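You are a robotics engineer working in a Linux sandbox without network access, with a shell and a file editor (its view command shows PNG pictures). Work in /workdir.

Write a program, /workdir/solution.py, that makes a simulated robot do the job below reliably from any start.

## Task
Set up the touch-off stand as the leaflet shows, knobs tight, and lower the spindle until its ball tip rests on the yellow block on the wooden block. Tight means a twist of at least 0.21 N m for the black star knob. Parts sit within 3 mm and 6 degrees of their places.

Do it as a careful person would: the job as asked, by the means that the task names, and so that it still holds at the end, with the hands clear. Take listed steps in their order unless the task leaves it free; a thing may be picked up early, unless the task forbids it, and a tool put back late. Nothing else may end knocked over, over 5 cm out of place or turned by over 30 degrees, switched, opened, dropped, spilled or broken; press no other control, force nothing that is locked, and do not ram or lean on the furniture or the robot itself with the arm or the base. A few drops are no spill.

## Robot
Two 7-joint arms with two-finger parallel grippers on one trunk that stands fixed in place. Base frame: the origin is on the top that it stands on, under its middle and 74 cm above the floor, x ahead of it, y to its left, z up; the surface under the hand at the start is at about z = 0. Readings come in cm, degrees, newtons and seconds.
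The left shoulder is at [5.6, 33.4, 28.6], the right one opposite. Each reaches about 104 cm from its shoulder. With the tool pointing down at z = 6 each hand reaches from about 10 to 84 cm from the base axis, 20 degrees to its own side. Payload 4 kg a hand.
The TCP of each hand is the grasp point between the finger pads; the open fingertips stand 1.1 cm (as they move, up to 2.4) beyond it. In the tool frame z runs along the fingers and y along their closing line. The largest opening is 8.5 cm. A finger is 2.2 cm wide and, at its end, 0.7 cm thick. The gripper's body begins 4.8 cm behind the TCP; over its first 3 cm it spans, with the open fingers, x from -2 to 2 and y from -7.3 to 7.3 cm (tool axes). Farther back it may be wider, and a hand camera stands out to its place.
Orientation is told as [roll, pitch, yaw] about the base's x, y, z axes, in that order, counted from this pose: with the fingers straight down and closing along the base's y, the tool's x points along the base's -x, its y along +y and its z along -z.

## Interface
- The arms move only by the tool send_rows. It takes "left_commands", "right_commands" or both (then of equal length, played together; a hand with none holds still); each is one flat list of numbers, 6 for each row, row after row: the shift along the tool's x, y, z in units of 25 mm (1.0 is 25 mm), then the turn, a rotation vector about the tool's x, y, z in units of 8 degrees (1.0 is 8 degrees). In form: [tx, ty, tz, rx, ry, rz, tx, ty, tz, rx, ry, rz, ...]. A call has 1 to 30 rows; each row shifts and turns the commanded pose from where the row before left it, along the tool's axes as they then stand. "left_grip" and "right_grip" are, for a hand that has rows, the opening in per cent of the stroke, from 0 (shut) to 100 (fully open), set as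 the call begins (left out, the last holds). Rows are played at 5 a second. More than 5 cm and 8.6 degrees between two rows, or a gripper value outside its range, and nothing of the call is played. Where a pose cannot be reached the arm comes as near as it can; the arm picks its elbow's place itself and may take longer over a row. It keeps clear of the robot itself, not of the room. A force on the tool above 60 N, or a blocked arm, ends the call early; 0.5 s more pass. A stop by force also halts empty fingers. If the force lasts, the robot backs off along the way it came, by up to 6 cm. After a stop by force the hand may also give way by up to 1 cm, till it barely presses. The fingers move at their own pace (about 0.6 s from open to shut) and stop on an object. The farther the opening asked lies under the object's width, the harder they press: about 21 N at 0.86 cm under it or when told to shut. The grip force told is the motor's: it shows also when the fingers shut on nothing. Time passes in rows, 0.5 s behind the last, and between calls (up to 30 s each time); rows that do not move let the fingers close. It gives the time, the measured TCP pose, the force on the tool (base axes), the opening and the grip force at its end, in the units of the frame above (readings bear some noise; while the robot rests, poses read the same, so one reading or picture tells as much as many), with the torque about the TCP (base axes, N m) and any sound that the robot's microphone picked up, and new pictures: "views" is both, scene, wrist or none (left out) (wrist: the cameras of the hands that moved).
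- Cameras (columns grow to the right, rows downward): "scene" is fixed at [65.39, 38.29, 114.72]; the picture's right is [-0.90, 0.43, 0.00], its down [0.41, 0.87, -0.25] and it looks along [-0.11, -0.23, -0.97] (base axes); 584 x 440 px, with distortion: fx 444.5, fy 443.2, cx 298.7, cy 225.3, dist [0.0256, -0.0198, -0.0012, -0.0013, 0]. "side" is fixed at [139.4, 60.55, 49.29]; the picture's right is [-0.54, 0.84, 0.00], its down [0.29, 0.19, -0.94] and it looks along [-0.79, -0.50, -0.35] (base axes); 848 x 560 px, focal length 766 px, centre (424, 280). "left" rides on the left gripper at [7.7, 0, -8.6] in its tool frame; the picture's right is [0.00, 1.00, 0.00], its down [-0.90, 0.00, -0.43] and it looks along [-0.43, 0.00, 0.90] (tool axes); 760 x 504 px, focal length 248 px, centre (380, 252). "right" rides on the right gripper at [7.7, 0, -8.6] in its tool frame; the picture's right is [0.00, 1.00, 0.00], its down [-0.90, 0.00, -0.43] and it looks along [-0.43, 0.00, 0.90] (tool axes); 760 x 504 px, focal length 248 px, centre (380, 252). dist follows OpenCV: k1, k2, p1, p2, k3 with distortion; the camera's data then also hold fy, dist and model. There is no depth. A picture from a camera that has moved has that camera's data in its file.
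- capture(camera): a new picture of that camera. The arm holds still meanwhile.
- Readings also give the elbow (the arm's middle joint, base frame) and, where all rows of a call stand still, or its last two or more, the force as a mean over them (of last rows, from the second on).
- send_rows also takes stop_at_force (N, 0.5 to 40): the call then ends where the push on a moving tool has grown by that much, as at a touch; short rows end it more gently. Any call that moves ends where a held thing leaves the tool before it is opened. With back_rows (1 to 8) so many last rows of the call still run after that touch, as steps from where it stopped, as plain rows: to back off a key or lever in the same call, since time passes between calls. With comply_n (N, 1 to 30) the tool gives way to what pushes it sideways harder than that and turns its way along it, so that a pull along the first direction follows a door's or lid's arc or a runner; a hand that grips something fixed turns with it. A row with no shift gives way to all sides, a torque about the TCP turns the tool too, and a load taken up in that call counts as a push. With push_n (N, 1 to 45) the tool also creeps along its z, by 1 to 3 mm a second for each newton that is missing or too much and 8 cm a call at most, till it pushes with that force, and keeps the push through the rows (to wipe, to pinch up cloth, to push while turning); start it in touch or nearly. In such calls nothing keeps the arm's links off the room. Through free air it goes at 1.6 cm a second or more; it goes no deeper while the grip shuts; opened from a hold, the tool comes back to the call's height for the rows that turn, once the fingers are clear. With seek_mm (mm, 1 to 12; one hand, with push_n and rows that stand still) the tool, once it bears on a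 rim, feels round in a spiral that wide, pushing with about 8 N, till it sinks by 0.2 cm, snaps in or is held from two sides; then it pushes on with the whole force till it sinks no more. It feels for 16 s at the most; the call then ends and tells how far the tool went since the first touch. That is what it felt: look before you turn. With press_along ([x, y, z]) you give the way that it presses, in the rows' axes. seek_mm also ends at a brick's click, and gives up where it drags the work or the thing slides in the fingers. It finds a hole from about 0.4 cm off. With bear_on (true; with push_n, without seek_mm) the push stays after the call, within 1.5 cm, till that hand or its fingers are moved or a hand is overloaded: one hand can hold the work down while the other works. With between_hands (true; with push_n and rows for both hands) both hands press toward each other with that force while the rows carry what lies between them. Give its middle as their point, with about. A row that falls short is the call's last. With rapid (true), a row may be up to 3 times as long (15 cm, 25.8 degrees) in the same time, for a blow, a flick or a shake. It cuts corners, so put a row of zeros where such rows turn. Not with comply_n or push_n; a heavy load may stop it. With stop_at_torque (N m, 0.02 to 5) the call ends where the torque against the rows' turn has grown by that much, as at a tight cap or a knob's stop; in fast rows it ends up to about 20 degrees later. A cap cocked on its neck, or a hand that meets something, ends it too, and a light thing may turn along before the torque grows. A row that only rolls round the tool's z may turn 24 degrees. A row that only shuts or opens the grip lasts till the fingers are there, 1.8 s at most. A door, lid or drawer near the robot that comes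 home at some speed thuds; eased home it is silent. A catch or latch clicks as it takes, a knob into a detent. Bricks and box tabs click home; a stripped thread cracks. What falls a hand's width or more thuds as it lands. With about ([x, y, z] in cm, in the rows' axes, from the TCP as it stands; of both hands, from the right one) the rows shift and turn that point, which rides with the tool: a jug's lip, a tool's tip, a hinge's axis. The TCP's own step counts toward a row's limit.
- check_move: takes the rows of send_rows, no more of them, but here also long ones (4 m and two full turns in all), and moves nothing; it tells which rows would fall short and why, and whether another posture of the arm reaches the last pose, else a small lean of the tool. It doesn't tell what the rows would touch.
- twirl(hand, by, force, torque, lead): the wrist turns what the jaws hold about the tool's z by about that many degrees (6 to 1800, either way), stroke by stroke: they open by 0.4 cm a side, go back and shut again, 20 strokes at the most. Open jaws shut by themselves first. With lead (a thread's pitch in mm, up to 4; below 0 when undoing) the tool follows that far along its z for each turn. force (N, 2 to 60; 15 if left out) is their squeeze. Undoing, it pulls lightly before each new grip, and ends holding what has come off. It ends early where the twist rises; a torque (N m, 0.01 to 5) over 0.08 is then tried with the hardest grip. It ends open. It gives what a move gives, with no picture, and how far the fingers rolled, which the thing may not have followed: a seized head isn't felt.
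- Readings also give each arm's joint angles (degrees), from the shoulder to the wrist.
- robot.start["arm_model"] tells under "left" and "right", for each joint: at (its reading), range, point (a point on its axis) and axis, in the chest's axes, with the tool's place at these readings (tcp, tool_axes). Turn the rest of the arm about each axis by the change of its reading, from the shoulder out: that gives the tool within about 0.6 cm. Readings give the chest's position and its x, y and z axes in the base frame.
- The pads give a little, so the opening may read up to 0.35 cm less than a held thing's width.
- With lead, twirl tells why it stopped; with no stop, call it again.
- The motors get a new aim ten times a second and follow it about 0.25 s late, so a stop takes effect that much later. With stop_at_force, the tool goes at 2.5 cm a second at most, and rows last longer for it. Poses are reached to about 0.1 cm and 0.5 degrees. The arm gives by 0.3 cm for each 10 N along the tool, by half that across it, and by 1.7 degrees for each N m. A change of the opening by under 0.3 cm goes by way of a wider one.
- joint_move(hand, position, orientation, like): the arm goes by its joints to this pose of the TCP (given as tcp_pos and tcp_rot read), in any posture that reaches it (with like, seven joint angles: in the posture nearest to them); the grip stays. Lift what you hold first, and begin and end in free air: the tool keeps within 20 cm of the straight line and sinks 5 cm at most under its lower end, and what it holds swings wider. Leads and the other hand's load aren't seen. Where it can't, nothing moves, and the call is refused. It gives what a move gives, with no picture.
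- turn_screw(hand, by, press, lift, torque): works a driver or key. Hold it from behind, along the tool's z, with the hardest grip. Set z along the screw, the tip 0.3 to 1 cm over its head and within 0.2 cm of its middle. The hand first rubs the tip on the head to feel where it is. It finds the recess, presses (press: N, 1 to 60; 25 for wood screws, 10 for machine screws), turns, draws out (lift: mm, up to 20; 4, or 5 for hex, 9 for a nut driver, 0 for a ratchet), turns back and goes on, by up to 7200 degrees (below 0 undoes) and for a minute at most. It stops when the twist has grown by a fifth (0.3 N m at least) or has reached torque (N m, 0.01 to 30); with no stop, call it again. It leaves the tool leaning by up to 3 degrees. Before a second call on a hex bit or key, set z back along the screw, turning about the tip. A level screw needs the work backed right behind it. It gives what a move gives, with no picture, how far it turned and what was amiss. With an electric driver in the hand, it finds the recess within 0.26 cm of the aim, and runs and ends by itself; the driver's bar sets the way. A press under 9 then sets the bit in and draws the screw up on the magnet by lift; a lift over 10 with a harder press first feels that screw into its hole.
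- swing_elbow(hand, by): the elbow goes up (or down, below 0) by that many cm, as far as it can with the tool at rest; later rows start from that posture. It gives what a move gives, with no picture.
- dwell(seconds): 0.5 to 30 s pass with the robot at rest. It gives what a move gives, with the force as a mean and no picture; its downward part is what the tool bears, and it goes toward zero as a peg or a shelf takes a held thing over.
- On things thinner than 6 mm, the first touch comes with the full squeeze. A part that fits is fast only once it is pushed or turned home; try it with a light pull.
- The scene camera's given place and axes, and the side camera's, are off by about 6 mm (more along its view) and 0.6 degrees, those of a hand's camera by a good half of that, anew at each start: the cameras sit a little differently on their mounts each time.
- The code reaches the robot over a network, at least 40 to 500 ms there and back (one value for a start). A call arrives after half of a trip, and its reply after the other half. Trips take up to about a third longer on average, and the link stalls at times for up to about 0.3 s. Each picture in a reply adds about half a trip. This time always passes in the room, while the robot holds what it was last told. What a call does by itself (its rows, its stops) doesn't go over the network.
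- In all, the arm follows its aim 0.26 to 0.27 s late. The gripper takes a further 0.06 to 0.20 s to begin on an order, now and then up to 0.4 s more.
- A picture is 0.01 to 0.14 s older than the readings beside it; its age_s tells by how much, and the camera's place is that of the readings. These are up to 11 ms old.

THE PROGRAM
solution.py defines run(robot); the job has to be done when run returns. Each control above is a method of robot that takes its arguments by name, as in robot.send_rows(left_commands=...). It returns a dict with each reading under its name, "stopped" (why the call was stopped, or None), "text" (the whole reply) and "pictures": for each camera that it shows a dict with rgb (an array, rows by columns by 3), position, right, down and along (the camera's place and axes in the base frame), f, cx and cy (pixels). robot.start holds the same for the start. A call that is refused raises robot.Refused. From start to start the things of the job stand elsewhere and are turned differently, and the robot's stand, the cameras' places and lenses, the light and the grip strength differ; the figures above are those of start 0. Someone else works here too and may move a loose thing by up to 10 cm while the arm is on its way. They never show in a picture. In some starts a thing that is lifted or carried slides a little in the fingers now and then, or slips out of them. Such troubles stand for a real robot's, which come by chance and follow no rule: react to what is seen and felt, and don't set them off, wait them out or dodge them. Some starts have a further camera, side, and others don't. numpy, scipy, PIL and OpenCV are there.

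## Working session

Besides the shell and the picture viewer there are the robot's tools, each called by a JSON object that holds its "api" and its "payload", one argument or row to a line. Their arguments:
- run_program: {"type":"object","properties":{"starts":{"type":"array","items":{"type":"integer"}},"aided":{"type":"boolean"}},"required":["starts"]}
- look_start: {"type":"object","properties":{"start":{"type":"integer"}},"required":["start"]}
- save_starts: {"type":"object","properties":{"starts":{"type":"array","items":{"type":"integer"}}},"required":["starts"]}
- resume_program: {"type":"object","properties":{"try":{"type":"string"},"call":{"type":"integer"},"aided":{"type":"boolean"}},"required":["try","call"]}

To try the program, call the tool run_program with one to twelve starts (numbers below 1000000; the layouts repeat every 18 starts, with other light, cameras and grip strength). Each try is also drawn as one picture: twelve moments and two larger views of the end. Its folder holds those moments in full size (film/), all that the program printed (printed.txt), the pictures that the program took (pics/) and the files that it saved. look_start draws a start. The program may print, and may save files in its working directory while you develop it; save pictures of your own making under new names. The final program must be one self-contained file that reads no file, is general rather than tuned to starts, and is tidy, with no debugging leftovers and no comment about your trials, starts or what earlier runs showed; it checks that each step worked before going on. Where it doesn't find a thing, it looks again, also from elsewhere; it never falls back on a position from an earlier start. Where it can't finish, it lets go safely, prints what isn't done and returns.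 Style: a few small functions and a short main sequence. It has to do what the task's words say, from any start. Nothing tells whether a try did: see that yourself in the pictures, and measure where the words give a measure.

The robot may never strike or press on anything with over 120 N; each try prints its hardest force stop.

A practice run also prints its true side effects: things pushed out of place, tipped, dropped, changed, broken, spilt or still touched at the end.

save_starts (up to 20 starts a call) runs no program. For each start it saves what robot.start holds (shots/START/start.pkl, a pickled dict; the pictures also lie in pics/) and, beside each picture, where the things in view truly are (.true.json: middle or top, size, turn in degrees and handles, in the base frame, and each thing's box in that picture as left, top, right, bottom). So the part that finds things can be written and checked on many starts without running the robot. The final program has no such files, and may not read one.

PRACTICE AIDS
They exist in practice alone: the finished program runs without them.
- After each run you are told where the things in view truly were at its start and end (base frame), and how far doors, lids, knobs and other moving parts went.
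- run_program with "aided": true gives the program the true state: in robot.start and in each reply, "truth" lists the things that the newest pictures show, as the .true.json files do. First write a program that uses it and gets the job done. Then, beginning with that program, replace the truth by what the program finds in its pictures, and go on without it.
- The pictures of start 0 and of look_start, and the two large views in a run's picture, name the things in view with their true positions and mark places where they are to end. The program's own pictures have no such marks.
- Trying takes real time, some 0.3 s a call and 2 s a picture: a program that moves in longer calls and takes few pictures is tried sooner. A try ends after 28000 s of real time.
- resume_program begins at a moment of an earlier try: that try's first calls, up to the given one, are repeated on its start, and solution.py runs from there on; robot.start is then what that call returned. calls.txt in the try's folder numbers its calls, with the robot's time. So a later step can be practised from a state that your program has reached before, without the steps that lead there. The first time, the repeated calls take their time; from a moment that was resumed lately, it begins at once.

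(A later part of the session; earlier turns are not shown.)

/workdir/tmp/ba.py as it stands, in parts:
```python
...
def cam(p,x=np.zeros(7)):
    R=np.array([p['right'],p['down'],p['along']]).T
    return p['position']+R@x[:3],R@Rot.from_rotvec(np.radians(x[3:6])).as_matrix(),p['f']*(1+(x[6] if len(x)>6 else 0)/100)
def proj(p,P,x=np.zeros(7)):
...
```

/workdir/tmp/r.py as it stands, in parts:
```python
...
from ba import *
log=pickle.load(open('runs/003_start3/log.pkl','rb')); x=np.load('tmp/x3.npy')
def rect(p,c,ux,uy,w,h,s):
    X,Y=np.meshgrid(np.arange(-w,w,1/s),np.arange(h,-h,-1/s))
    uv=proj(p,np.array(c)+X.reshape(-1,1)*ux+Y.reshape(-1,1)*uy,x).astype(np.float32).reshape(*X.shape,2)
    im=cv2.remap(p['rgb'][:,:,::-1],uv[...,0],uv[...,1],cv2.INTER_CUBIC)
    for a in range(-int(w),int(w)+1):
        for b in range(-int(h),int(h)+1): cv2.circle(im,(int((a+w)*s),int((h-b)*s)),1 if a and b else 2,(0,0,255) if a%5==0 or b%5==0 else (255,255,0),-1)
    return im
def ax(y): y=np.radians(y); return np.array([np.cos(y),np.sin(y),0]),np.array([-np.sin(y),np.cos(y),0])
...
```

View /workdir/tmp/a.png

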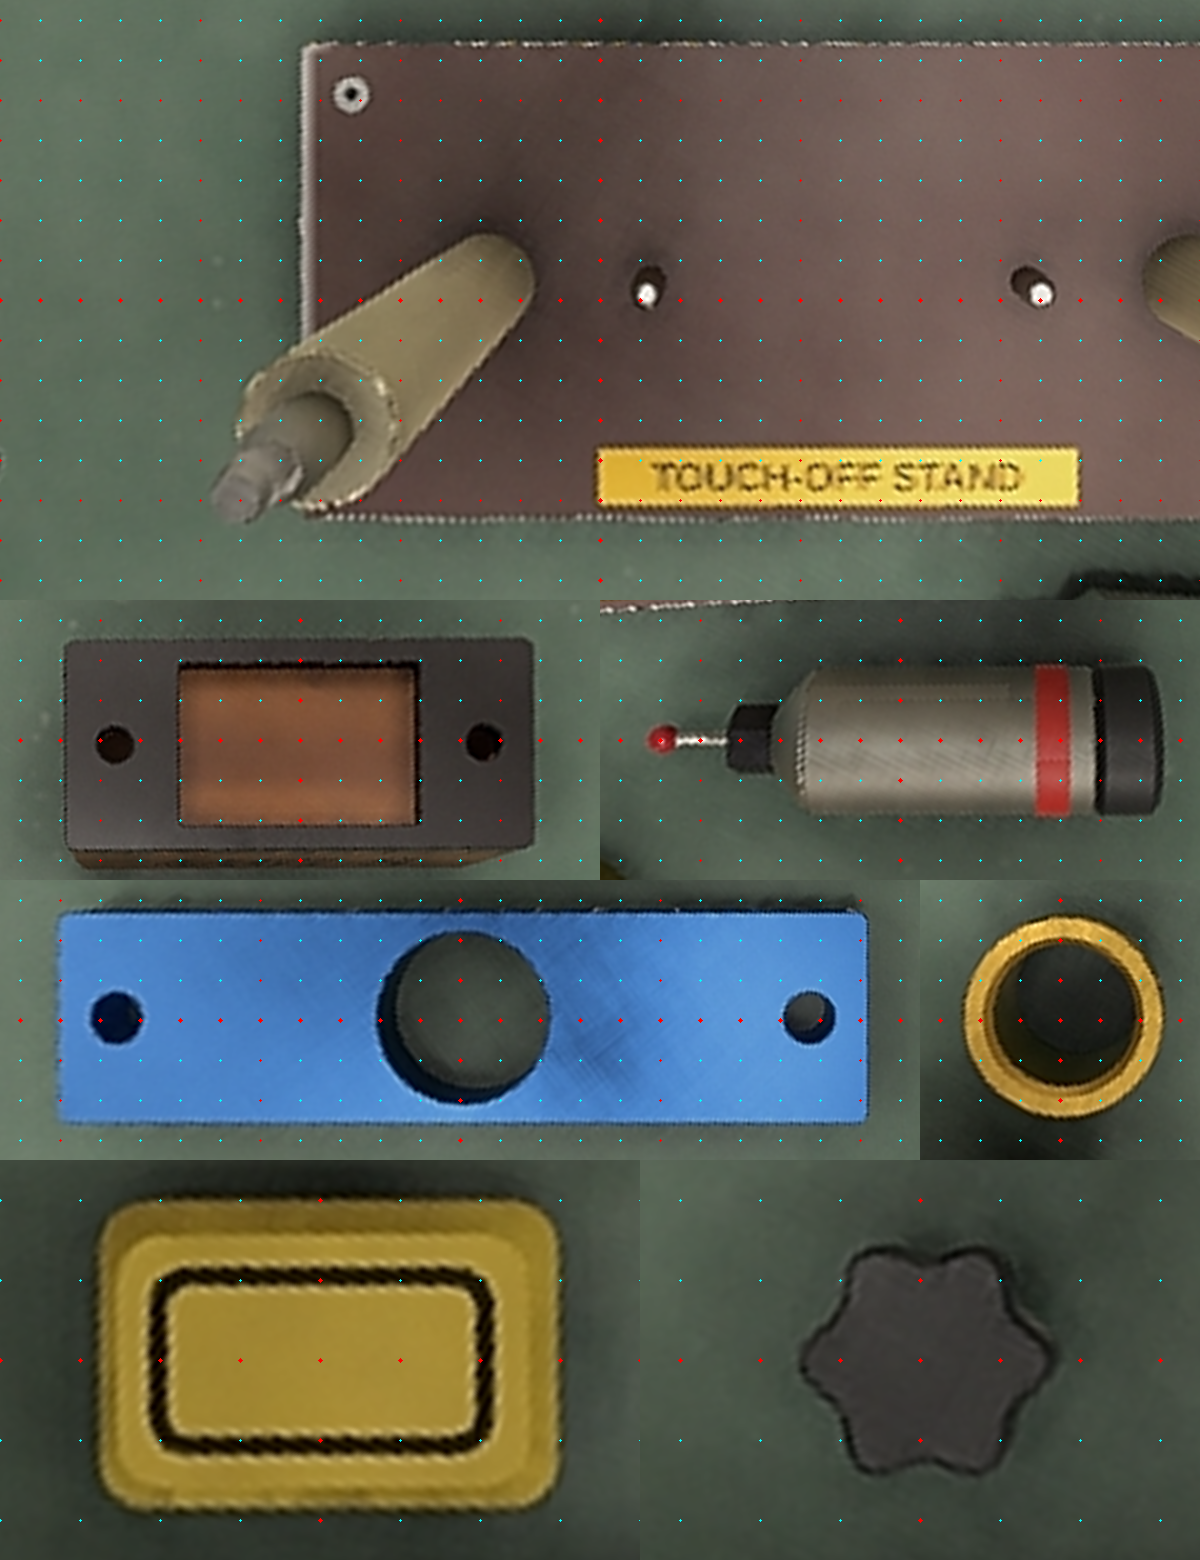

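```bash
mkdir -p /workdir/src; cd /workdir; cat > src/a_geom.py <<'E'
"""Set up the touch-off stand as its leaflet shows. Lengths are in cm, angles in degrees; a pose is a 4 x 4 matrix."""
import itertools
from dataclasses import dataclass, field

import cv2
import numpy as np
from scipy.spatial.transform import Rotation

# ---------------------------------------------------------------- poses


def shift(x=0.0, y=0.0, z=0.0):
    """Translations; the arguments may be arrays."""
    offset = np.stack(np.broadcast_arrays(x, y, z), -1)
    pose = np.tile(np.eye(4), offset.shape[:-1] + (1, 1))
    pose[..., :3, 3] = offset
    return pose


def turn(axis, angle):
    """Rotations about 'x', 'y' or 'z'; the angle may be an array."""
    angle = np.radians(angle)
    i, j = {"x": (1, 2), "y": (2, 0), "z": (0, 1)}[axis]
    pose = np.tile(np.eye(4), np.shape(angle) + (1, 1))
    pose[..., i, i] = pose[..., j, j] = np.cos(angle)
    pose[..., j, i], pose[..., i, j] = np.sin(angle), -np.sin(angle)
    return pose


def motion(step):
    """The pose of a shift step[:3] and a rotation vector step[3:]."""
    pose = shift(*step[:3])
    pose[:3, :3] = Rotation.from_rotvec(step[3:], degrees=True).as_matrix()
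    return pose


def step_of(pose):
    return np.r_[pose[:3, 3], Rotation.from_matrix(pose[:3, :3]).as_rotvec(degrees=True)]


def apply(pose, points):
    return points @ np.swapaxes(pose[..., :3, :3], -1, -2) + pose[..., None, :3, 3]


def unit(v):
    return v / np.maximum(np.linalg.norm(v, axis=-1, keepdims=True), 1e-9)


inv, norm = np.linalg.inv, np.linalg.norm

# ---------------------------------------------------------------- shapes


def slab(colour, z0, z1, a, b=None, r=None, x=0.0, y=0.0):
    """An upright prism with half sizes a, b and corner radius r; with a alone, a cylinder."""
    return colour, (x, y, z0, z1, a, a if b is None else b, a if r is None else r)


def outline(a, b, r, spacing):
    """Evenly spaced points and outward normals round a rounded rectangle."""
    angle = np.radians(np.r_[np.arange(0.01, 360, 4.999), 360.01])
    normal = np.c_[np.cos(angle), np.sin(angle)]
    point = np.sign(normal) * [a - r, b - r] + r * normal
    run = np.r_[0, np.cumsum(norm(np.diff(point, axis=0), axis=1))]
    at = np.linspace(0, run[-1], max(8, int(run[-1] / spacing)), endpoint=False)
    point = np.c_[np.interp(at, run, point[:, 0]), np.interp(at, run, point[:, 1])]
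    return point, unit(point - np.clip(point, [r - a, r - b], [a - r, b - r]))


class Shape:
    """A solid made of prisms. Those coloured 'hole' are cut out; those coloured '' are solid but show no edge."""

    def __init__(self, *slabs, spacing=0.25):
        self.colours = np.array([colour for colour, _ in slabs])
        self.prisms = np.array([sizes for _, sizes in slabs], float)
        self.hollow, self.spacing = self.colours == "hole", spacing
        x, y, z0, z1, a, b, _ = self.prisms[~self.hollow].T
        self.low, self.high = np.min([x - a, y - b, z0], 1), np.max([x + a, y + b, z1], 1)
        self.middle, self.radius = (self.low + self.high) / 2, norm(self.high - self.low) / 2
        self.rims = self._rims()

    def distance(self, points):
        """Signed distance of points from the surface, never overstated."""
        x, y, z0, z1, a, b, r = self.prisms.T
        dx, dy, z = abs(points[..., 0, None] - x) - a + r, abs(points[..., 1, None] - y) - b + r, points[..., 2, None]
        side = np.hypot(np.maximum(dx, 0), np.maximum(dy, 0)) + np.minimum(np.maximum(dx, dy), 0) - r
        each = np.maximum(side, np.maximum(z0 - z, z - z1))
        return np.maximum(each[..., ~self.hollow].min(-1), -each[..., self.hollow].min(-1, initial=1e3))

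    def _rims(self):
        rows = []
        for k in np.flatnonzero(self.colours != ""):
            x, y, z0, z1, a, b, r = self.prisms[k]
            point, normal = outline(a, b, r, self.spacing)
            for lv, z in enumerate((z0, z1)):
                if lv or z1 - z0 > 0.02:
                    rows += [(x + p[0], y + p[1], z, -n[1], n[0], 0, 3 * k + lv, n[0], n[1]) for p, n in zip(point, normal)]
        rows = np.array(rows).reshape(-1, 9)
        return rows[abs(self.distance(rows[:, :3])) < 0.012]

    def edges(self, eye):
        """Points and tangents of the rims and of the side contours as seen from the eye."""
        rows = [self.rims]
        for k in np.flatnonzero((self.colours != "") & ~self.hollow):
            x, y, z0, z1, a, b, r = self.prisms[k]
            for side in (-1, 1):
                corner = np.zeros(2)
                for _ in range(2):
                    ray = eye[:2] - [x, y] - corner
                    angle = np.arctan2(ray[1], ray[0]) + side * np.arccos(min(1, r / norm(ray)))
                    normal = np.array([np.cos(angle), np.sin(angle)])
                    corner = np.sign(normal) * [a - r, b - r]
                heights = np.arange(z0 + self.spacing / 2, z1, self.spacing)
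                rows.append(np.reshape([(*(corner + r * normal + [x, y]), z, 0, 0, 1, 3 * k + 2, *normal) for z in heights], (-1, 9)))
        return np.vstack(rows)
E
cat > src/b_models.py <<'E'


PLATE_TOP, POST_X, POST_TOP = 1.4, 8.8, 10.4
BOTH = (-1, 1)
STAND = Shape(
    slab("plate", 0, PLATE_TOP, 13.5, 6, 0.2),
    slab("yellow", PLATE_TOP, PLATE_TOP + 0.01, 6.1, 0.75, 0.02, y=-4.95),
    *[slab("white", PLATE_TOP, PLATE_TOP + 0.01, 0.45, x=12.3 * i, y=4.8 * j) for i in BOTH for j in BOTH],
    *[slab("", PLATE_TOP, PLATE_TOP + 1.2, 0.4, x=4.7 * i) for i in BOTH],
    *[slab("cream", PLATE_TOP, POST_TOP, 1.2, x=POST_X * i) for i in BOTH],
    *[slab("cream", POST_TOP, POST_TOP + 1.0, 0.6, x=POST_X * i) for i in BOTH],
    *[slab("steel", POST_TOP + 1.0, POST_TOP + 2.8, 0.4, x=POST_X * i) for i in BOTH])
WOOD = Shape(slab("wood", 0, 3.6, 6, 2.7, 0.2), slab("black", 3.6, 4.1, 6, 2.7, 0.2), slab("hole", 3.6, 4.2, 3.07, 2.07, 0.05),
             *[slab("hole", -1, 5, 0.48, x=4.7 * i) for i in BOTH], slab("hole", 4.1, 5, 3.07, 2.07, 0.05), *[slab("hole", 4.1, 5, 0.48, x=4.7 * i) for i in BOTH])
YELLOW = Shape(slab("yellow", 0, 1.7, 3, 2, 0.6), slab("yellow", 1.7, 2.4, 2.6, 1.6, 0.45),
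               slab("black", 2.4, 2.41, 2.15, 1.2, 0.5), slab("yellow", 2.41, 2.42, 1.95, 1.0, 0.3), spacing=0.15)
BRIDGE = Shape(slab("blue", 0, 1.6, 10.3, 2.7, 0.2), slab("hole", -1, 3, 2.2), *[slab("hole", -1, 3, 0.66, x=POST_X * i) for i in BOTH],
               *[slab("hole", z, z + 1, r, x=x) for z in (-1, 1.6) for x, r in ((0, 2.2), (-POST_X, .66), (POST_X, .66))])
BUSHING = Shape(slab("yellow", 0, 2.3, 2.13), slab("yellow", 2.3, 3.1, 2.55), slab("hole", -1, 4, 1.9), slab("hole", 3.1, 4, 1.9), slab("hole", -1, 0, 1.9), spacing=0.15)
KNOB = Shape(slab("yellow", 0, 1.2, 0.9), slab("black", 1.2, 2.4, 1.33),
             *[slab("black", 1.2, 2.4, 0.42, x=1.18 * np.cos(a), y=1.18 * np.sin(a)) for a in np.radians(range(0, 360, 60))], spacing=0.12)
SPINDLE = Shape(slab("red", 0.1, 0.6, 0.33), slab("", 0.6, 2.1, 0.1), slab("black", 2.1, 3.2, 0.82), slab("", 3.2, 4.1, 1.3),
                slab("steel", 4.1, 9.8, 1.8), slab("red", 9.8, 10.6, 1.81), slab("steel", 10.6, 11.2, 1.8), slab("black", 11.2, 12.8, 1.83), spacing=0.2)
E
cat > tmp/dims.py <<'E'
import sys,pickle; sys.path.insert(0,'tmp')
exec(open('src/a_geom.py').read()); exec(open('src/b_models.py').read())
from scipy.optimize import least_squares
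np.set_printoptions(precision=3,suppress=True,linewidth=150)
log=pickle.load(open('runs/003_start3/log.pkl','rb'))
def campose(p):
    T=np.eye(4); T[:3]=np.array([p['right'],p['down'],p['along'],p['position']]).T; return T
V=[(campose(l[2]),cv2.GaussianBlur(l[2]['rgb'].astype(np.float32),(0,0),.6)) for l in log]
OBJ={'stand':(STAND,shift(53.9,-9.5,0)),'wood':(WOOD,shift(53.7,-32.7)@turn('z',-176)),'yellow':(YELLOW,shift(54.2,1.3)@turn('z',-14)),'bridge':(BRIDGE,shift(29.3,-8.9)@turn('z',98)),
 'bushing':(BUSHING,shift(58.6,-24.1)),'knob':(KNOB,shift(65,1.2)@turn('z',-3)),'spindle':(SPINDLE,shift(68.5,-19.2,1.83)@turn('z',-4)@turn('y',90)@shift(z=-6.4))}
def proj(C,P,f=248.5):
    d=apply(inv(C),P); return d[:,:2]/np.maximum(d[:,2:],.1)*f+[379.5,251.5]
STEPS=np.array([.1,.2,.35,.6,.9,1.3,1.8,2.5,3.3,4.2,5.2,6.5,8,10,12])
def match(sh,T,C,im,reach,off,draw=None,f=248.5):
    eye=(inv(T)@C)[:3,3]; E=sh.edges(eye)
    R=E[:,None,:3]+unit(eye-E[:,:3])[:,None]*STEPS[:,None]
    ok=sh.distance(R).min(1)>-.012
    W=apply(T,R.reshape(-1,3))
    for s2,T2 in OBJ.values():
        if s2 is not sh: ok&=s2.distance(apply(inv(T2),W)).reshape(len(E),-1).min(1)>.1
    E=E[ok]; P=E[:,:3]+off(E)
    uv=proj(C,apply(T,P),f); t=unit(proj(C,apply(T,P+.01*E[:,3:6]),f)-uv); n=t[:,::-1]*[1,-1]
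    k=(uv[:,0]>15)&(uv[:,0]<745)&(uv[:,1]>10)&(uv[:,1]<285)&(norm(eye-sh.middle)<42)
    E,uv,n=E[k],uv[k],n[k]
    if len(E)<10: return None
    s=np.arange(-reach-.5,reach+.51,.25); m=(uv[:,None]+n[:,None]*s[:,None]).astype(np.float32)
    pr=cv2.remap(im,m[...,0],m[...,1],cv2.INTER_CUBIC); g=norm(pr[:,4:]-pr[:,:-4],axis=2); s=s[2:-2]
    pk=(g[:,1:-1]>g[:,:-2])&(g[:,1:-1]>=g[:,2:]); i=(g[:,1:-1]*pk*np.exp(-(s[1:-1]/reach)**2)).argmax(1)+1; r=np.arange(len(E))
    a,b,c=g[r,i-1],g[r,i],g[r,i+1]; k=pk[r,i-1]&(b>6); d=s[i]+.25*(a-c)/np.minimum(2*(a-2*b+c),-1e-6)
    if draw is not None:
        for p_,kk in zip(uv,k): cv2.circle(draw,tuple(((p_+.5)*4).astype(int)),1,(0,255,0) if kk else (0,0,255),-1)
    return E[k],(uv+n*d[:,None])[k],n[k]
names=list(OBJ); X={'cam':np.r_[.135,-.127-.15,.08-.3,.42,.05,0,0]}
for n in names: X[n]=np.zeros(6); X[n+'d']=np.zeros((len(OBJ[n][0].prisms)*3,3))
def offs(d): return lambda E:np.c_[E[:,7:9]*d[E[:,6].astype(int),:1],d[E[:,6].astype(int),1]]+np.c_[np.sign(E[:,0])*(abs(E[:,0])>3.5)*d[E[:,6].astype(int),2],0*E[:,:2]]
def Tof(n,x): T=OBJ[n][1]; c=T[:3,3]; return shift(*c)@motion(x)@shift(*-c)@T
for it,reach in enumerate([5,4,3,2.5,2.5,2,2,1.5,1.5]):
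    M={n:[(i,m) for i,(C,im) in enumerate(V) if (m:=match(OBJ[n][0],Tof(n,X[n]),C@motion(X['cam'][:6]),im,reach,offs(X[n+'d']),f=248.5+X['cam'][6]))] for n in names}
    def res(n,x,d,cam):
        T=Tof(n,x); K=motion(cam[:6]); return np.concatenate([((proj(V[i][0]@K,apply(T,E[:,:3]+offs(d)(E)),248.5+cam[6])-uv)*nn).sum(1) for i,(E,uv,nn) in M[n]])
    for _ in range(3):
        cols=7+sum(6+X[n+'d'].size for n in names); H=np.zeros((cols,cols)); g=np.zeros(cols); o=7; sig=[1,1,1,1,1,1,float(sys.argv[1])]; cur=list(X['cam']); rr=[]
        for n in names:
            v=np.r_[X['cam'],X[n],X[n+'d'].ravel()]; F=lambda v:res(n,v[7:13],v[13:].reshape(-1,3),v[:7]); r=F(v); rr.append(np.median(abs(r)))
            J=np.array([(F(v+1e-4*e)-r)/1e-4 if (it>1 or j<13) else 0*r for j,e in enumerate(np.eye(len(v)))]).T; w=1/(1+(r/(reach/4))**2)/9
            idx=np.r_[0:7,o:o+len(v)-7]; H[np.ix_(idx,idx)]+=J.T*w@J; g[idx]+=J.T@(w*r); o+=len(v)-7
            D=np.tile([.1,.3,.1 if n in('stand','wood','bridge') else 1e-4],(len(X[n+'d']),1))
            if n in('stand','wood','bridge'): D[:3,2]=1e-4
            if n=='wood': D[3:9,2]=1e-4; D[4,1]=1e-4
            if n=='bridge': D[1,1]=1e-4
            sig+=[1,1,1e-4,1e-4,1e-4,5 if n!='bushing' else 1e-3]+list(D.ravel()); cur+=list(v[7:])
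        sig=np.array(sig); cur=np.array(cur); cur=cur-np.linalg.solve(H+np.diag(sig**-2.),g+cur/sig**2)
        X['cam']=cur[:7]; o=7
        for n in names: X[n]=cur[o:o+6]; X[n+'d']=cur[o+6:o+6+X[n+'d'].size].reshape(-1,3); o+=6+X[n+'d'].size
    print(X['cam'],np.array(rr))
for n in names:
    print(n,X[n][[0,1,5]]); tags=np.concatenate([m[0][:,6] for i,m in M[n]]).astype(int); cnt=np.bincount(tags)
    for t in np.flatnonzero(cnt>25):
        p=OBJ[n][0].prisms[t//3]; d=X[n+'d'][t]; print('  ',t//3,OBJ[n][0].colours[t//3],'bot top side'.split()[t%3],cnt[t],'x %.2f a %.2f b %.2f z %.2f'%(abs(p[0])+d[2],p[4]+d[0],p[5]+d[0],p[2+t%3%2]+d[1]))
out=[]
for i in (0,2,8,13):
    im=cv2.resize(log[i][2]['rgb'][:290,:,::-1],None,fx=4,fy=4,interpolation=cv2.INTER_CUBIC)
    for n in names: match(OBJ[n][0],Tof(n,X[n]),V[i][0]@motion(X['cam'][:6]),V[i][1],1.5,offs(X[n+'d']),im,f=248.5+X['cam'][6])
    cv2.imwrite(f'tmp/o{i}.png',im[:,1000:2900])
E
time python3 tmp/dims.py 1e-4
```

```text
[ 0.099 -0.114 -0.225  0.38   0.074  0.011  0.   ] [1.392 0.997 1.157 0.825 1.215 1.193 0.985]
[ 0.087 -0.035 -0.2    0.437  0.073  0.021  0.   ] [0.718 0.446 0.381 0.508 0.859 0.674 0.488]
[ 0.087  0.018 -0.182  0.516  0.066  0.017  0.   ] [0.412 0.272 0.216 0.268 0.362 0.463 0.253]
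[ 0.085  0.027 -0.174  0.536  0.07   0.018  0.   ] [0.376 0.265 0.198 0.269 0.21  0.394 0.238]
[ 0.085  0.029 -0.172  0.541  0.071  0.017  0.   ] [0.378 0.266 0.191 0.262 0.192 0.378 0.241]
[ 0.084  0.03  -0.17   0.544  0.073  0.016  0.   ] [0.347 0.257 0.182 0.264 0.184 0.332 0.236]
[ 0.084  0.03  -0.17   0.544  0.072  0.017  0.   ] [0.345 0.255 0.182 0.26  0.182 0.323 0.234]
[ 0.084  0.031 -0.167  0.55   0.072  0.018 -0.   ] [0.325 0.243 0.177 0.25  0.173 0.271 0.229]
[ 0.084  0.031 -0.166  0.552  0.072  0.019 -0.   ] [0.325 0.24  0.176 0.247 0.17  0.268 0.226]
stand [ 0.165 -0.013 -0.049]
   0 plate bot 936 x -0.00 a 13.45 b 5.95 z -0.08
   0 plate top 2776 x 0.00 a 13.51 b 6.01 z 1.32
   0 plate side 29 x 0.00 a 13.51 b 6.01 z 0.00
   1 yellow top 1153 x 0.01 a 6.06 b 0.71 z 1.44
   4 white top 50 x 12.32 a 0.43 b 0.43 z 1.44
   8 cream bot 81 x 8.79 a 1.22 b 1.22 z 1.39
   8 cream top 31 x 8.81 a 1.18 b 1.18 z 10.43
   8 cream side 106 x 8.75 a 1.24 b 1.24 z 1.40
   9 cream side 84 x 8.80 a 1.20 b 1.20 z 1.40
wood [-0.058 -0.027  0.325]
   0 wood bot 615 x -0.00 a 6.00 b 2.70 z 0.04
   0 wood top 539 x -0.00 a 5.95 b 2.65 z 3.57
   0 wood side 233 x -0.00 a 5.97 b 2.67 z 0.00
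   1 black bot 539 x -0.00 a 5.95 b 2.65 z 3.57
   1 black top 1279 x 0.00 a 5.97 b 2.67 z 4.10
   1 black side 34 x -0.00 a 5.98 b 2.68 z 3.60
   2 hole bot 468 x 0.00 a 3.07 b 2.07 z 3.64
   5 hole bot 796 x 0.00 a 3.08 b 2.08 z 4.10
   6 hole bot 116 x 4.70 a 0.48 b 0.48 z 4.08
   7 hole bot 108 x 4.70 a 0.48 b 0.48 z 4.09
yellow [-0.021 -0.027  0.1  ]
   0 yellow bot 879 x 0.00 a 2.97 b 1.97 z 0.09
   0 yellow top 1634 x 0.00 a 3.00 b 2.00 z 1.73
   0 yellow side 310 x 0.00 a 2.98 b 1.98 z 0.00
   1 yellow bot 729 x 0.00 a 2.60 b 1.60 z 2.38
   1 yellow top 1411 x 0.00 a 2.61 b 1.61 z 2.42
   1 yellow side 123 x 0.00 a 2.56 b 1.56 z 1.70
   2 black top 1132 x 0.00 a 2.15 b 1.20 z 2.44
   3 yellow top 1020 x 0.00 a 1.92 b 0.97 z 2.44
bridge [ 0.014 -0.023  0.058]
   0 blue bot 734 x 0.00 a 10.23 b 2.63 z 0.01
   0 blue top 1433 x -0.00 a 10.27 b 2.67 z 1.60
   0 blue side 60 x -0.00 a 10.26 b 2.66 z -0.00
   4 hole top 211 x 0.00 a 2.20 b 2.20 z 0.06
   7 hole bot 409 x 0.00 a 2.20 b 2.20 z 1.58
   8 hole bot 153 x 8.80 a 0.65 b 0.65 z 1.59
   9 hole bot 64 x 8.80 a 0.66 b 0.66 z 1.61
bushing [ 0.009 -0.022  0.   ]
   0 yellow bot 472 x 0.00 a 2.12 b 2.12 z 0.13
   0 yellow side 47 x 0.00 a 2.14 b 2.14 z 0.00
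   1 yellow bot 679 x 0.00 a 2.52 b 2.52 z 2.16
   1 yellow top 1372 x 0.00 a 2.51 b 2.51 z 3.09
   1 yellow side 140 x 0.00 a 2.50 b 2.50 z 2.30
   3 hole bot 980 x 0.00 a 2.04 b 2.04 z 3.12
   4 hole top 412 x 0.00 a 1.87 b 1.87 z 0.04
knob [-0.02  -0.051  0.223]
   0 yellow bot 135 x 0.00 a 0.91 b 0.91 z 0.05
   1 black bot 132 x 0.00 a 1.35 b 1.35 z 1.32
   1 black top 617 x 0.00 a 1.44 b 1.44 z 2.41
   1 black side 81 x 0.00 a 1.41 b 1.41 z 1.20
   2 black top 117 x 1.18 a 0.45 b 0.45 z 2.32
   2 black side 62 x 1.18 a 0.44 b 0.44 z 1.20
   3 black top 111 x 0.59 a 0.45 b 0.45 z 2.33
   3 black side 51 x 0.59 a 0.45 b 0.45 z 1.20
   4 black bot 35 x 0.59 a 0.43 b 0.43 z 1.24
   4 black top 95 x 0.59 a 0.41 b 0.41 z 2.45
   4 black side 78 x 0.59 a 0.45 b 0.45 z 1.20
   5 black bot 80 x 1.18 a 0.43 b 0.43 z 1.29
   5 black top 123 x 1.18 a 0.46 b 0.46 z 2.32
   5 black side 99 x 1.18 a 0.45 b 0.45 z 1.20
   6 black bot 91 x 0.59 a 0.43 b 0.43 z 1.32
   6 black top 143 x 0.59 a 0.45 b 0.45 z 2.32
   6 black side 98 x 0.59 a 0.44 b 0.44 z 1.20
   7 black bot 69 x 0.59 a 0.43 b 0.43 z 1.32
   7 black top 136 x 0.59 a 0.45 b 0.45 z 2.32
   7 black side 108 x 0.59 a 0.44 b 0.44 z 1.20
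spindle [-0.02  -0.041  0.064]
   0 red bot 124 x 0.00 a 0.29 b 0.29 z 0.05
   0 red top 99 x 0.00 a 0.29 b 0.29 z 0.60
   0 red side 56 x 0.00 a 0.31 b 0.31 z 0.10
   2 black bot 293 x 0.00 a 0.78 b 0.78 z 2.20
   2 black top 151 x 0.00 a 0.81 b 0.81 z 3.26
   2 black side 129 x 0.00 a 0.83 b 0.83 z 2.10
   4 steel bot 463 x 0.00 a 1.79 b 1.79 z 4.22
   4 steel top 340 x 0.00 a 1.82 b 1.82 z 9.80
   4 steel side 720 x 0.00 a 1.80 b 1.80 z 4.10
   5 red bot 354 x 0.00 a 1.82 b 1.82 z 9.79
   5 red top 329 x 0.00 a 1.84 b 1.84 z 10.58
   5 red side 95 x 0.00 a 1.84 b 1.84 z 9.80
   6 steel bot 320 x 0.00 a 1.84 b 1.84 z 10.58
   6 steel top 323 x 0.00 a 1.79 b 1.79 z 11.17
   6 steel side 67 x 0.00 a 1.80 b 1.80 z 10.60
   7 black bot 352 x 0.00 a 1.80 b 1.80 z 11.16
   7 black top 306 x 0.00 a 1.80 b 1.80 z 12.69
   7 black side 180 x 0.00 a 1.82 b 1.82 z 11.20
real	2m27.669s
user	2m43.919s
sys	0m0.780s
```

```bash
cd /workdir; python3 -c "
import cv2,numpy as np
a=cv2.imread('tmp/o0.png'); b=cv2.imread('tmp/o2.png')
cv2.imwrite('tmp/a.png',np.vstack([a[250:750,900:1800],np.hstack([b[600:1050,400:850],a[710:1160,150:600]])]))"
```

```text
(no output)
```

View /workdir/tmp/a.png

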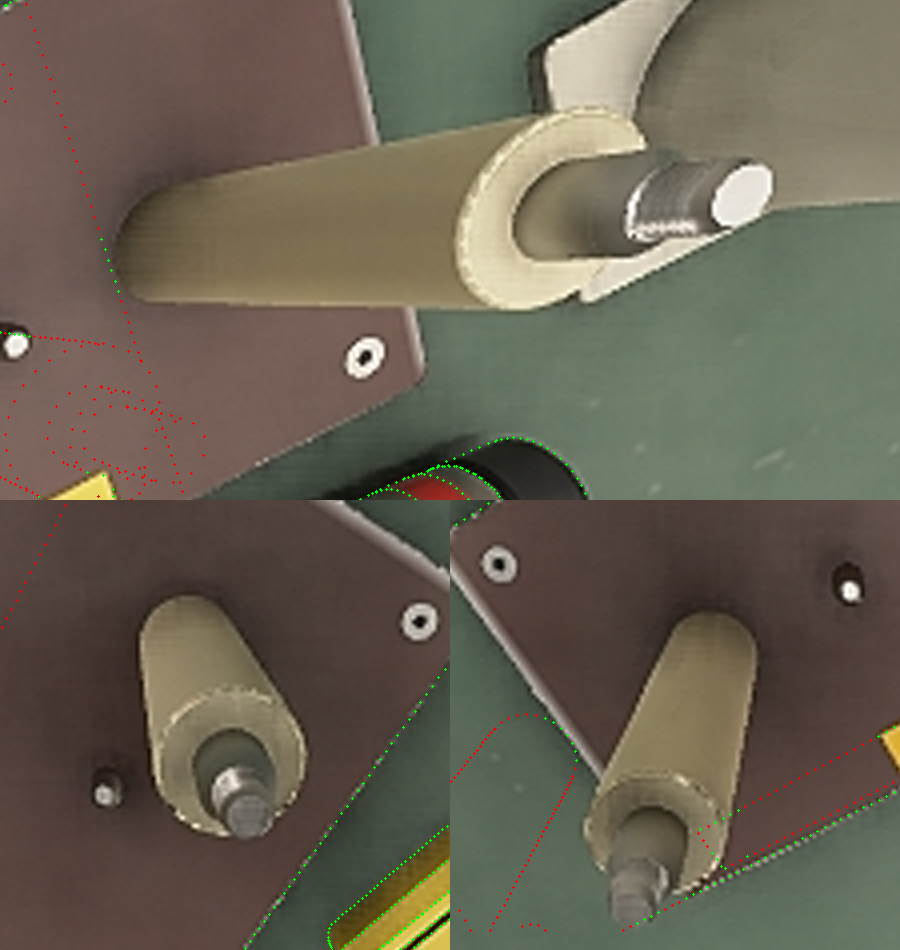

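```bash
cd /workdir; cat > tmp/r2.py <<'E'
import sys; sys.path.insert(0,'tmp')
import r; from r import *
r.x=np.array([0.084,0.031,-0.166,0.552,0.072,0.019,0]); 
out=[]
for k,px in ((0,8.8),(2,-8.8),(1,-8.8),(3,8.8),(19,8.8),(23,-8.8)):
    p=log[k][2]; c=np.array([59.93+px,-9.52,8]); d=c-p['position']; d[2]=0; d/=np.linalg.norm(d); ux=np.array([d[1],-d[0],0])
    out.append(rect(p,c,ux,np.array([0,0,1.]),2,8,60))
cv2.imwrite('tmp/a.png',np.hstack(out))
E
python3 tmp/r2.py
```

```text
(no output)
```

View /workdir/tmp/a.png

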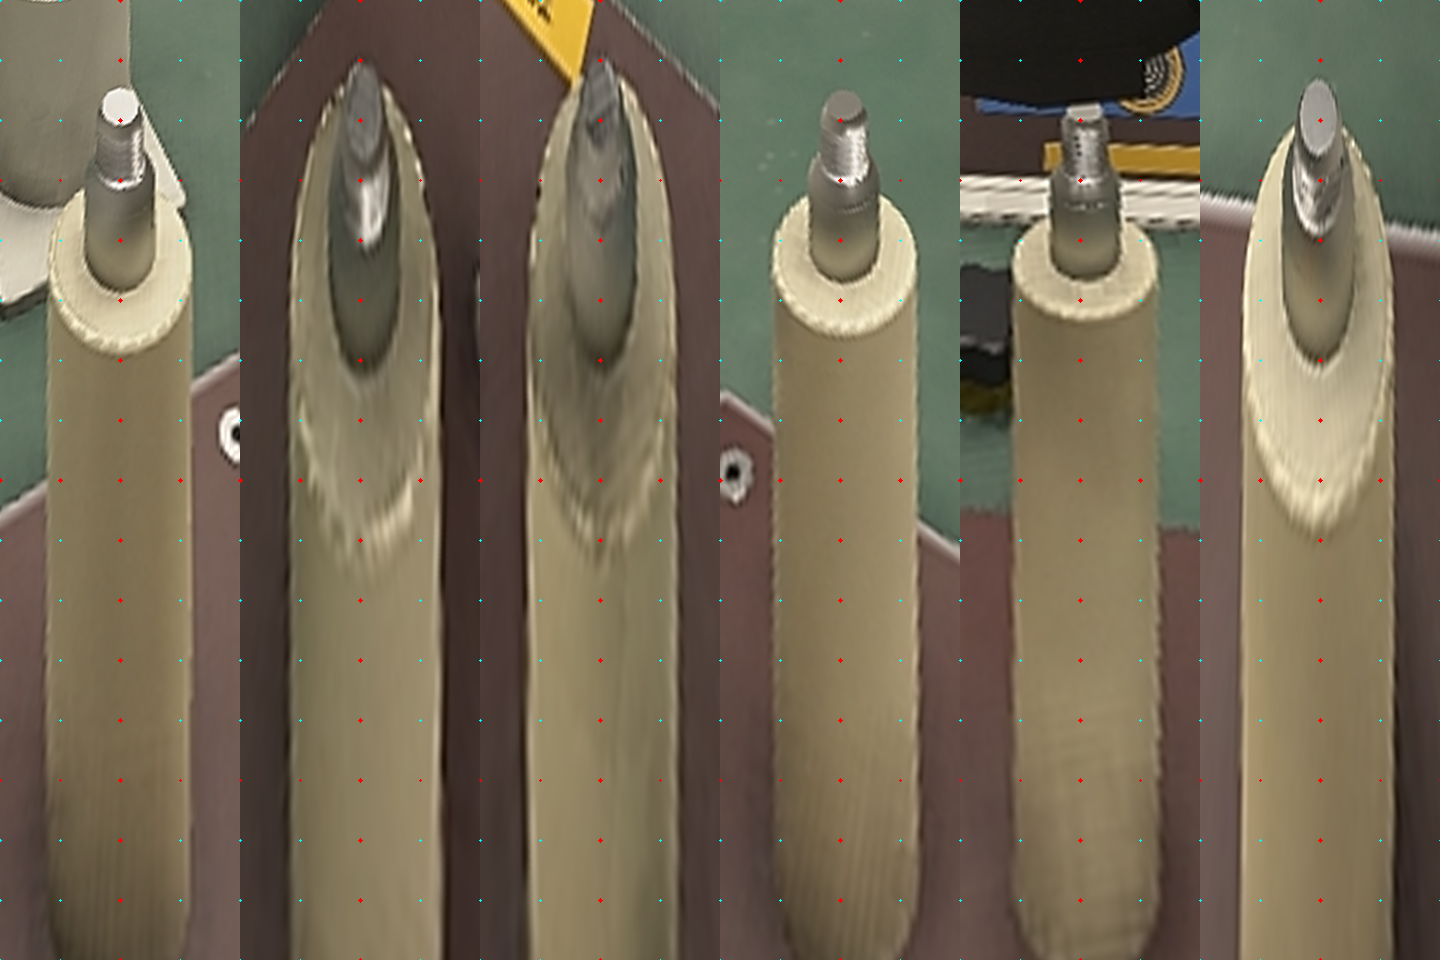

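```bash
cd /workdir; sed -i 's/1.4, 8.8, 10.4/1.4, 8.8, 11.6/; s/POST_TOP, POST_TOP + 1.0, 0.6/POST_TOP, POST_TOP + 1.25, 0.58/; s/POST_TOP + 1.0, POST_TOP + 2.8, 0.4/POST_TOP + 1.25, POST_TOP + 2.6, 0.36/' src/b_models.py
sed -i 's/shift(53.9,-9.5,0)/shift(59.93,-9.52,0)/; s/np.r_\[.135,-.127-.15,.08-.3,.42,.05,0,0\]/np.r_[0.084,0.031,-0.166,0.552,0.072,0.019,0]/; s/\[5,4,3,2.5,2.5,2,2,1.5,1.5\]/[3,2,2.5,2,1.5]/; s/names=list(OBJ)/names=["stand","wood","bridge"]/' tmp/dims.py
python3 tmp/dims.py 3 | head -32
cat > tmp/r2.py <<'E'
import sys; sys.path.insert(0,'tmp')
import r; from r import *
r.x=np.array([0.084,0.031,-0.166,0.552,0.072,0.019,0]); 
out=[]
p=log[19][2]
out.append(rect(log[16][2],[82,-12,.6],*ax(0),7,7,30))
out.append(rect(log[17][2],[82,-12,.6],*ax(0),7,7,30))
r.x=np.zeros(7)
s=pickle.load(open('shots/4/start.pkl','rb')); p=s['pictures']['side']; c=np.array([81.7,-12.5,5]); d=c-p['position']; d[2]=0; d/=np.linalg.norm(d)
out.append(rect(p,c,np.array([d[1],-d[0],0]),np.array([0,0,1.]),7,7,30))
out=[np.hstack(out)]
row=[]
for i,h,ux in ((11,'left',[1,0,0]),(4,'right',[0,1,0]),(17,'left',[0,1,0])):
    s=pickle.load(open(f'shots/{i}/start.pkl','rb')); p=dict(s['pictures']['side']); p['rgb']=(255*(p['rgb']/255)**.55).astype(np.uint8)
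    row.append(rect(p,np.array(s[h+'_tcp_pos'])+[0,0,10],np.array(ux),np.array([0,0,1.]),10.5,13,20)); print(p['position'],s[h+'_tcp_pos'])
out.append(np.hstack(row))
row=[]
for i,h,ux in ((14,'left',[1,0,0]),(13,'left',[0,1,0]),(15,'right',[1,0,0])):
    s=pickle.load(open(f'shots/{i}/start.pkl','rb')); p=dict(s['pictures']['side']); p['rgb']=(255*(p['rgb']/255)**.55).astype(np.uint8)
    row.append(rect(p,np.array(s[h+'_tcp_pos'])+[0,0,10],np.array(ux),np.array([0,0,1.]),10.5,13,20)); print(p['position'],s[h+'_tcp_pos'])
out.append(np.hstack(row))
cv2.imwrite('tmp/a.png',np.vstack(out))
E
python3 tmp/r2.py
```

```text
[ 0.084  0.011 -0.129  0.513  0.075  0.011 -0.564] [0.379 0.367 0.487]
[ 0.082  0.006 -0.122  0.499  0.078  0.016 -0.63 ] [0.326 0.33  0.468]
[ 0.086  0.03  -0.183  0.524  0.068  0.012 -0.142] [0.275 0.264 0.264]
[ 0.086  0.032 -0.188  0.53   0.069  0.013 -0.06 ] [0.266 0.259 0.258]
[ 0.086  0.031 -0.184  0.532  0.067  0.014 -0.088] [0.252 0.251 0.248]
stand [ 0.043 -0.012  0.006]
   0 plate bot 1163 x -0.00 a 13.49 b 5.99 z 0.06
   0 plate top 4391 x -0.00 a 13.51 b 6.01 z 1.38
   0 plate side 108 x -0.00 a 13.47 b 5.97 z -0.00
   1 yellow top 1864 x -0.04 a 6.05 b 0.70 z 1.45
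   2 white top 158 x 12.25 a 0.43 b 0.43 z 1.41
   3 white top 130 x 12.27 a 0.41 b 0.41 z 1.39
   4 white top 126 x 12.27 a 0.42 b 0.42 z 1.36
   5 white top 111 x 12.30 a 0.44 b 0.44 z 1.34
   8 cream bot 242 x 8.81 a 1.19 b 1.19 z 1.56
   8 cream top 253 x 8.81 a 1.20 b 1.20 z 11.74
   8 cream side 1128 x 8.81 a 1.20 b 1.20 z 1.40
   9 cream bot 195 x 8.79 a 1.19 b 1.19 z 1.51
   9 cream top 212 x 8.80 a 1.20 b 1.20 z 11.75
   9 cream side 829 x 8.79 a 1.20 b 1.20 z 1.40
   10 cream bot 74 x 8.81 a 0.56 b 0.56 z 11.65
   10 cream top 67 x 8.81 a 0.61 b 0.61 z 12.88
   10 cream side 90 x 8.81 a 0.59 b 0.59 z 11.60
   11 cream bot 56 x 8.79 a 0.57 b 0.57 z 11.66
   11 cream top 64 x 8.79 a 0.61 b 0.61 z 12.89
   11 cream side 80 x 8.79 a 0.59 b 0.59 z 11.60
   12 steel bot 29 x 8.81 a 0.34 b 0.34 z 12.86
   12 steel top 58 x 8.80 a 0.31 b 0.31 z 14.24
   12 steel side 72 x 8.81 a 0.38 b 0.38 z 12.85
   13 steel top 51 x 8.80 a 0.30 b 0.30 z 14.25
   13 steel side 63 x 8.79 a 0.36 b 0.36 z 12.85
wood [-0.058 -0.029  0.331]
[42.93 72.71 42.37] [44.27, 12.49, 33.15]
[150.43 -35.76  52.  ] [41.99, -47.54, 31.64]
[126.12  61.    56.64] [52.61, 38.78, 30.51]
[ 53.63 119.95  49.96] [53.78, 7.76, 30.27]
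[-83.29 100.47  45.23] [42.7, 45.94, 32.88]
[-49.71 -66.37  99.52] [45.91, -2.53, 36.18]
```

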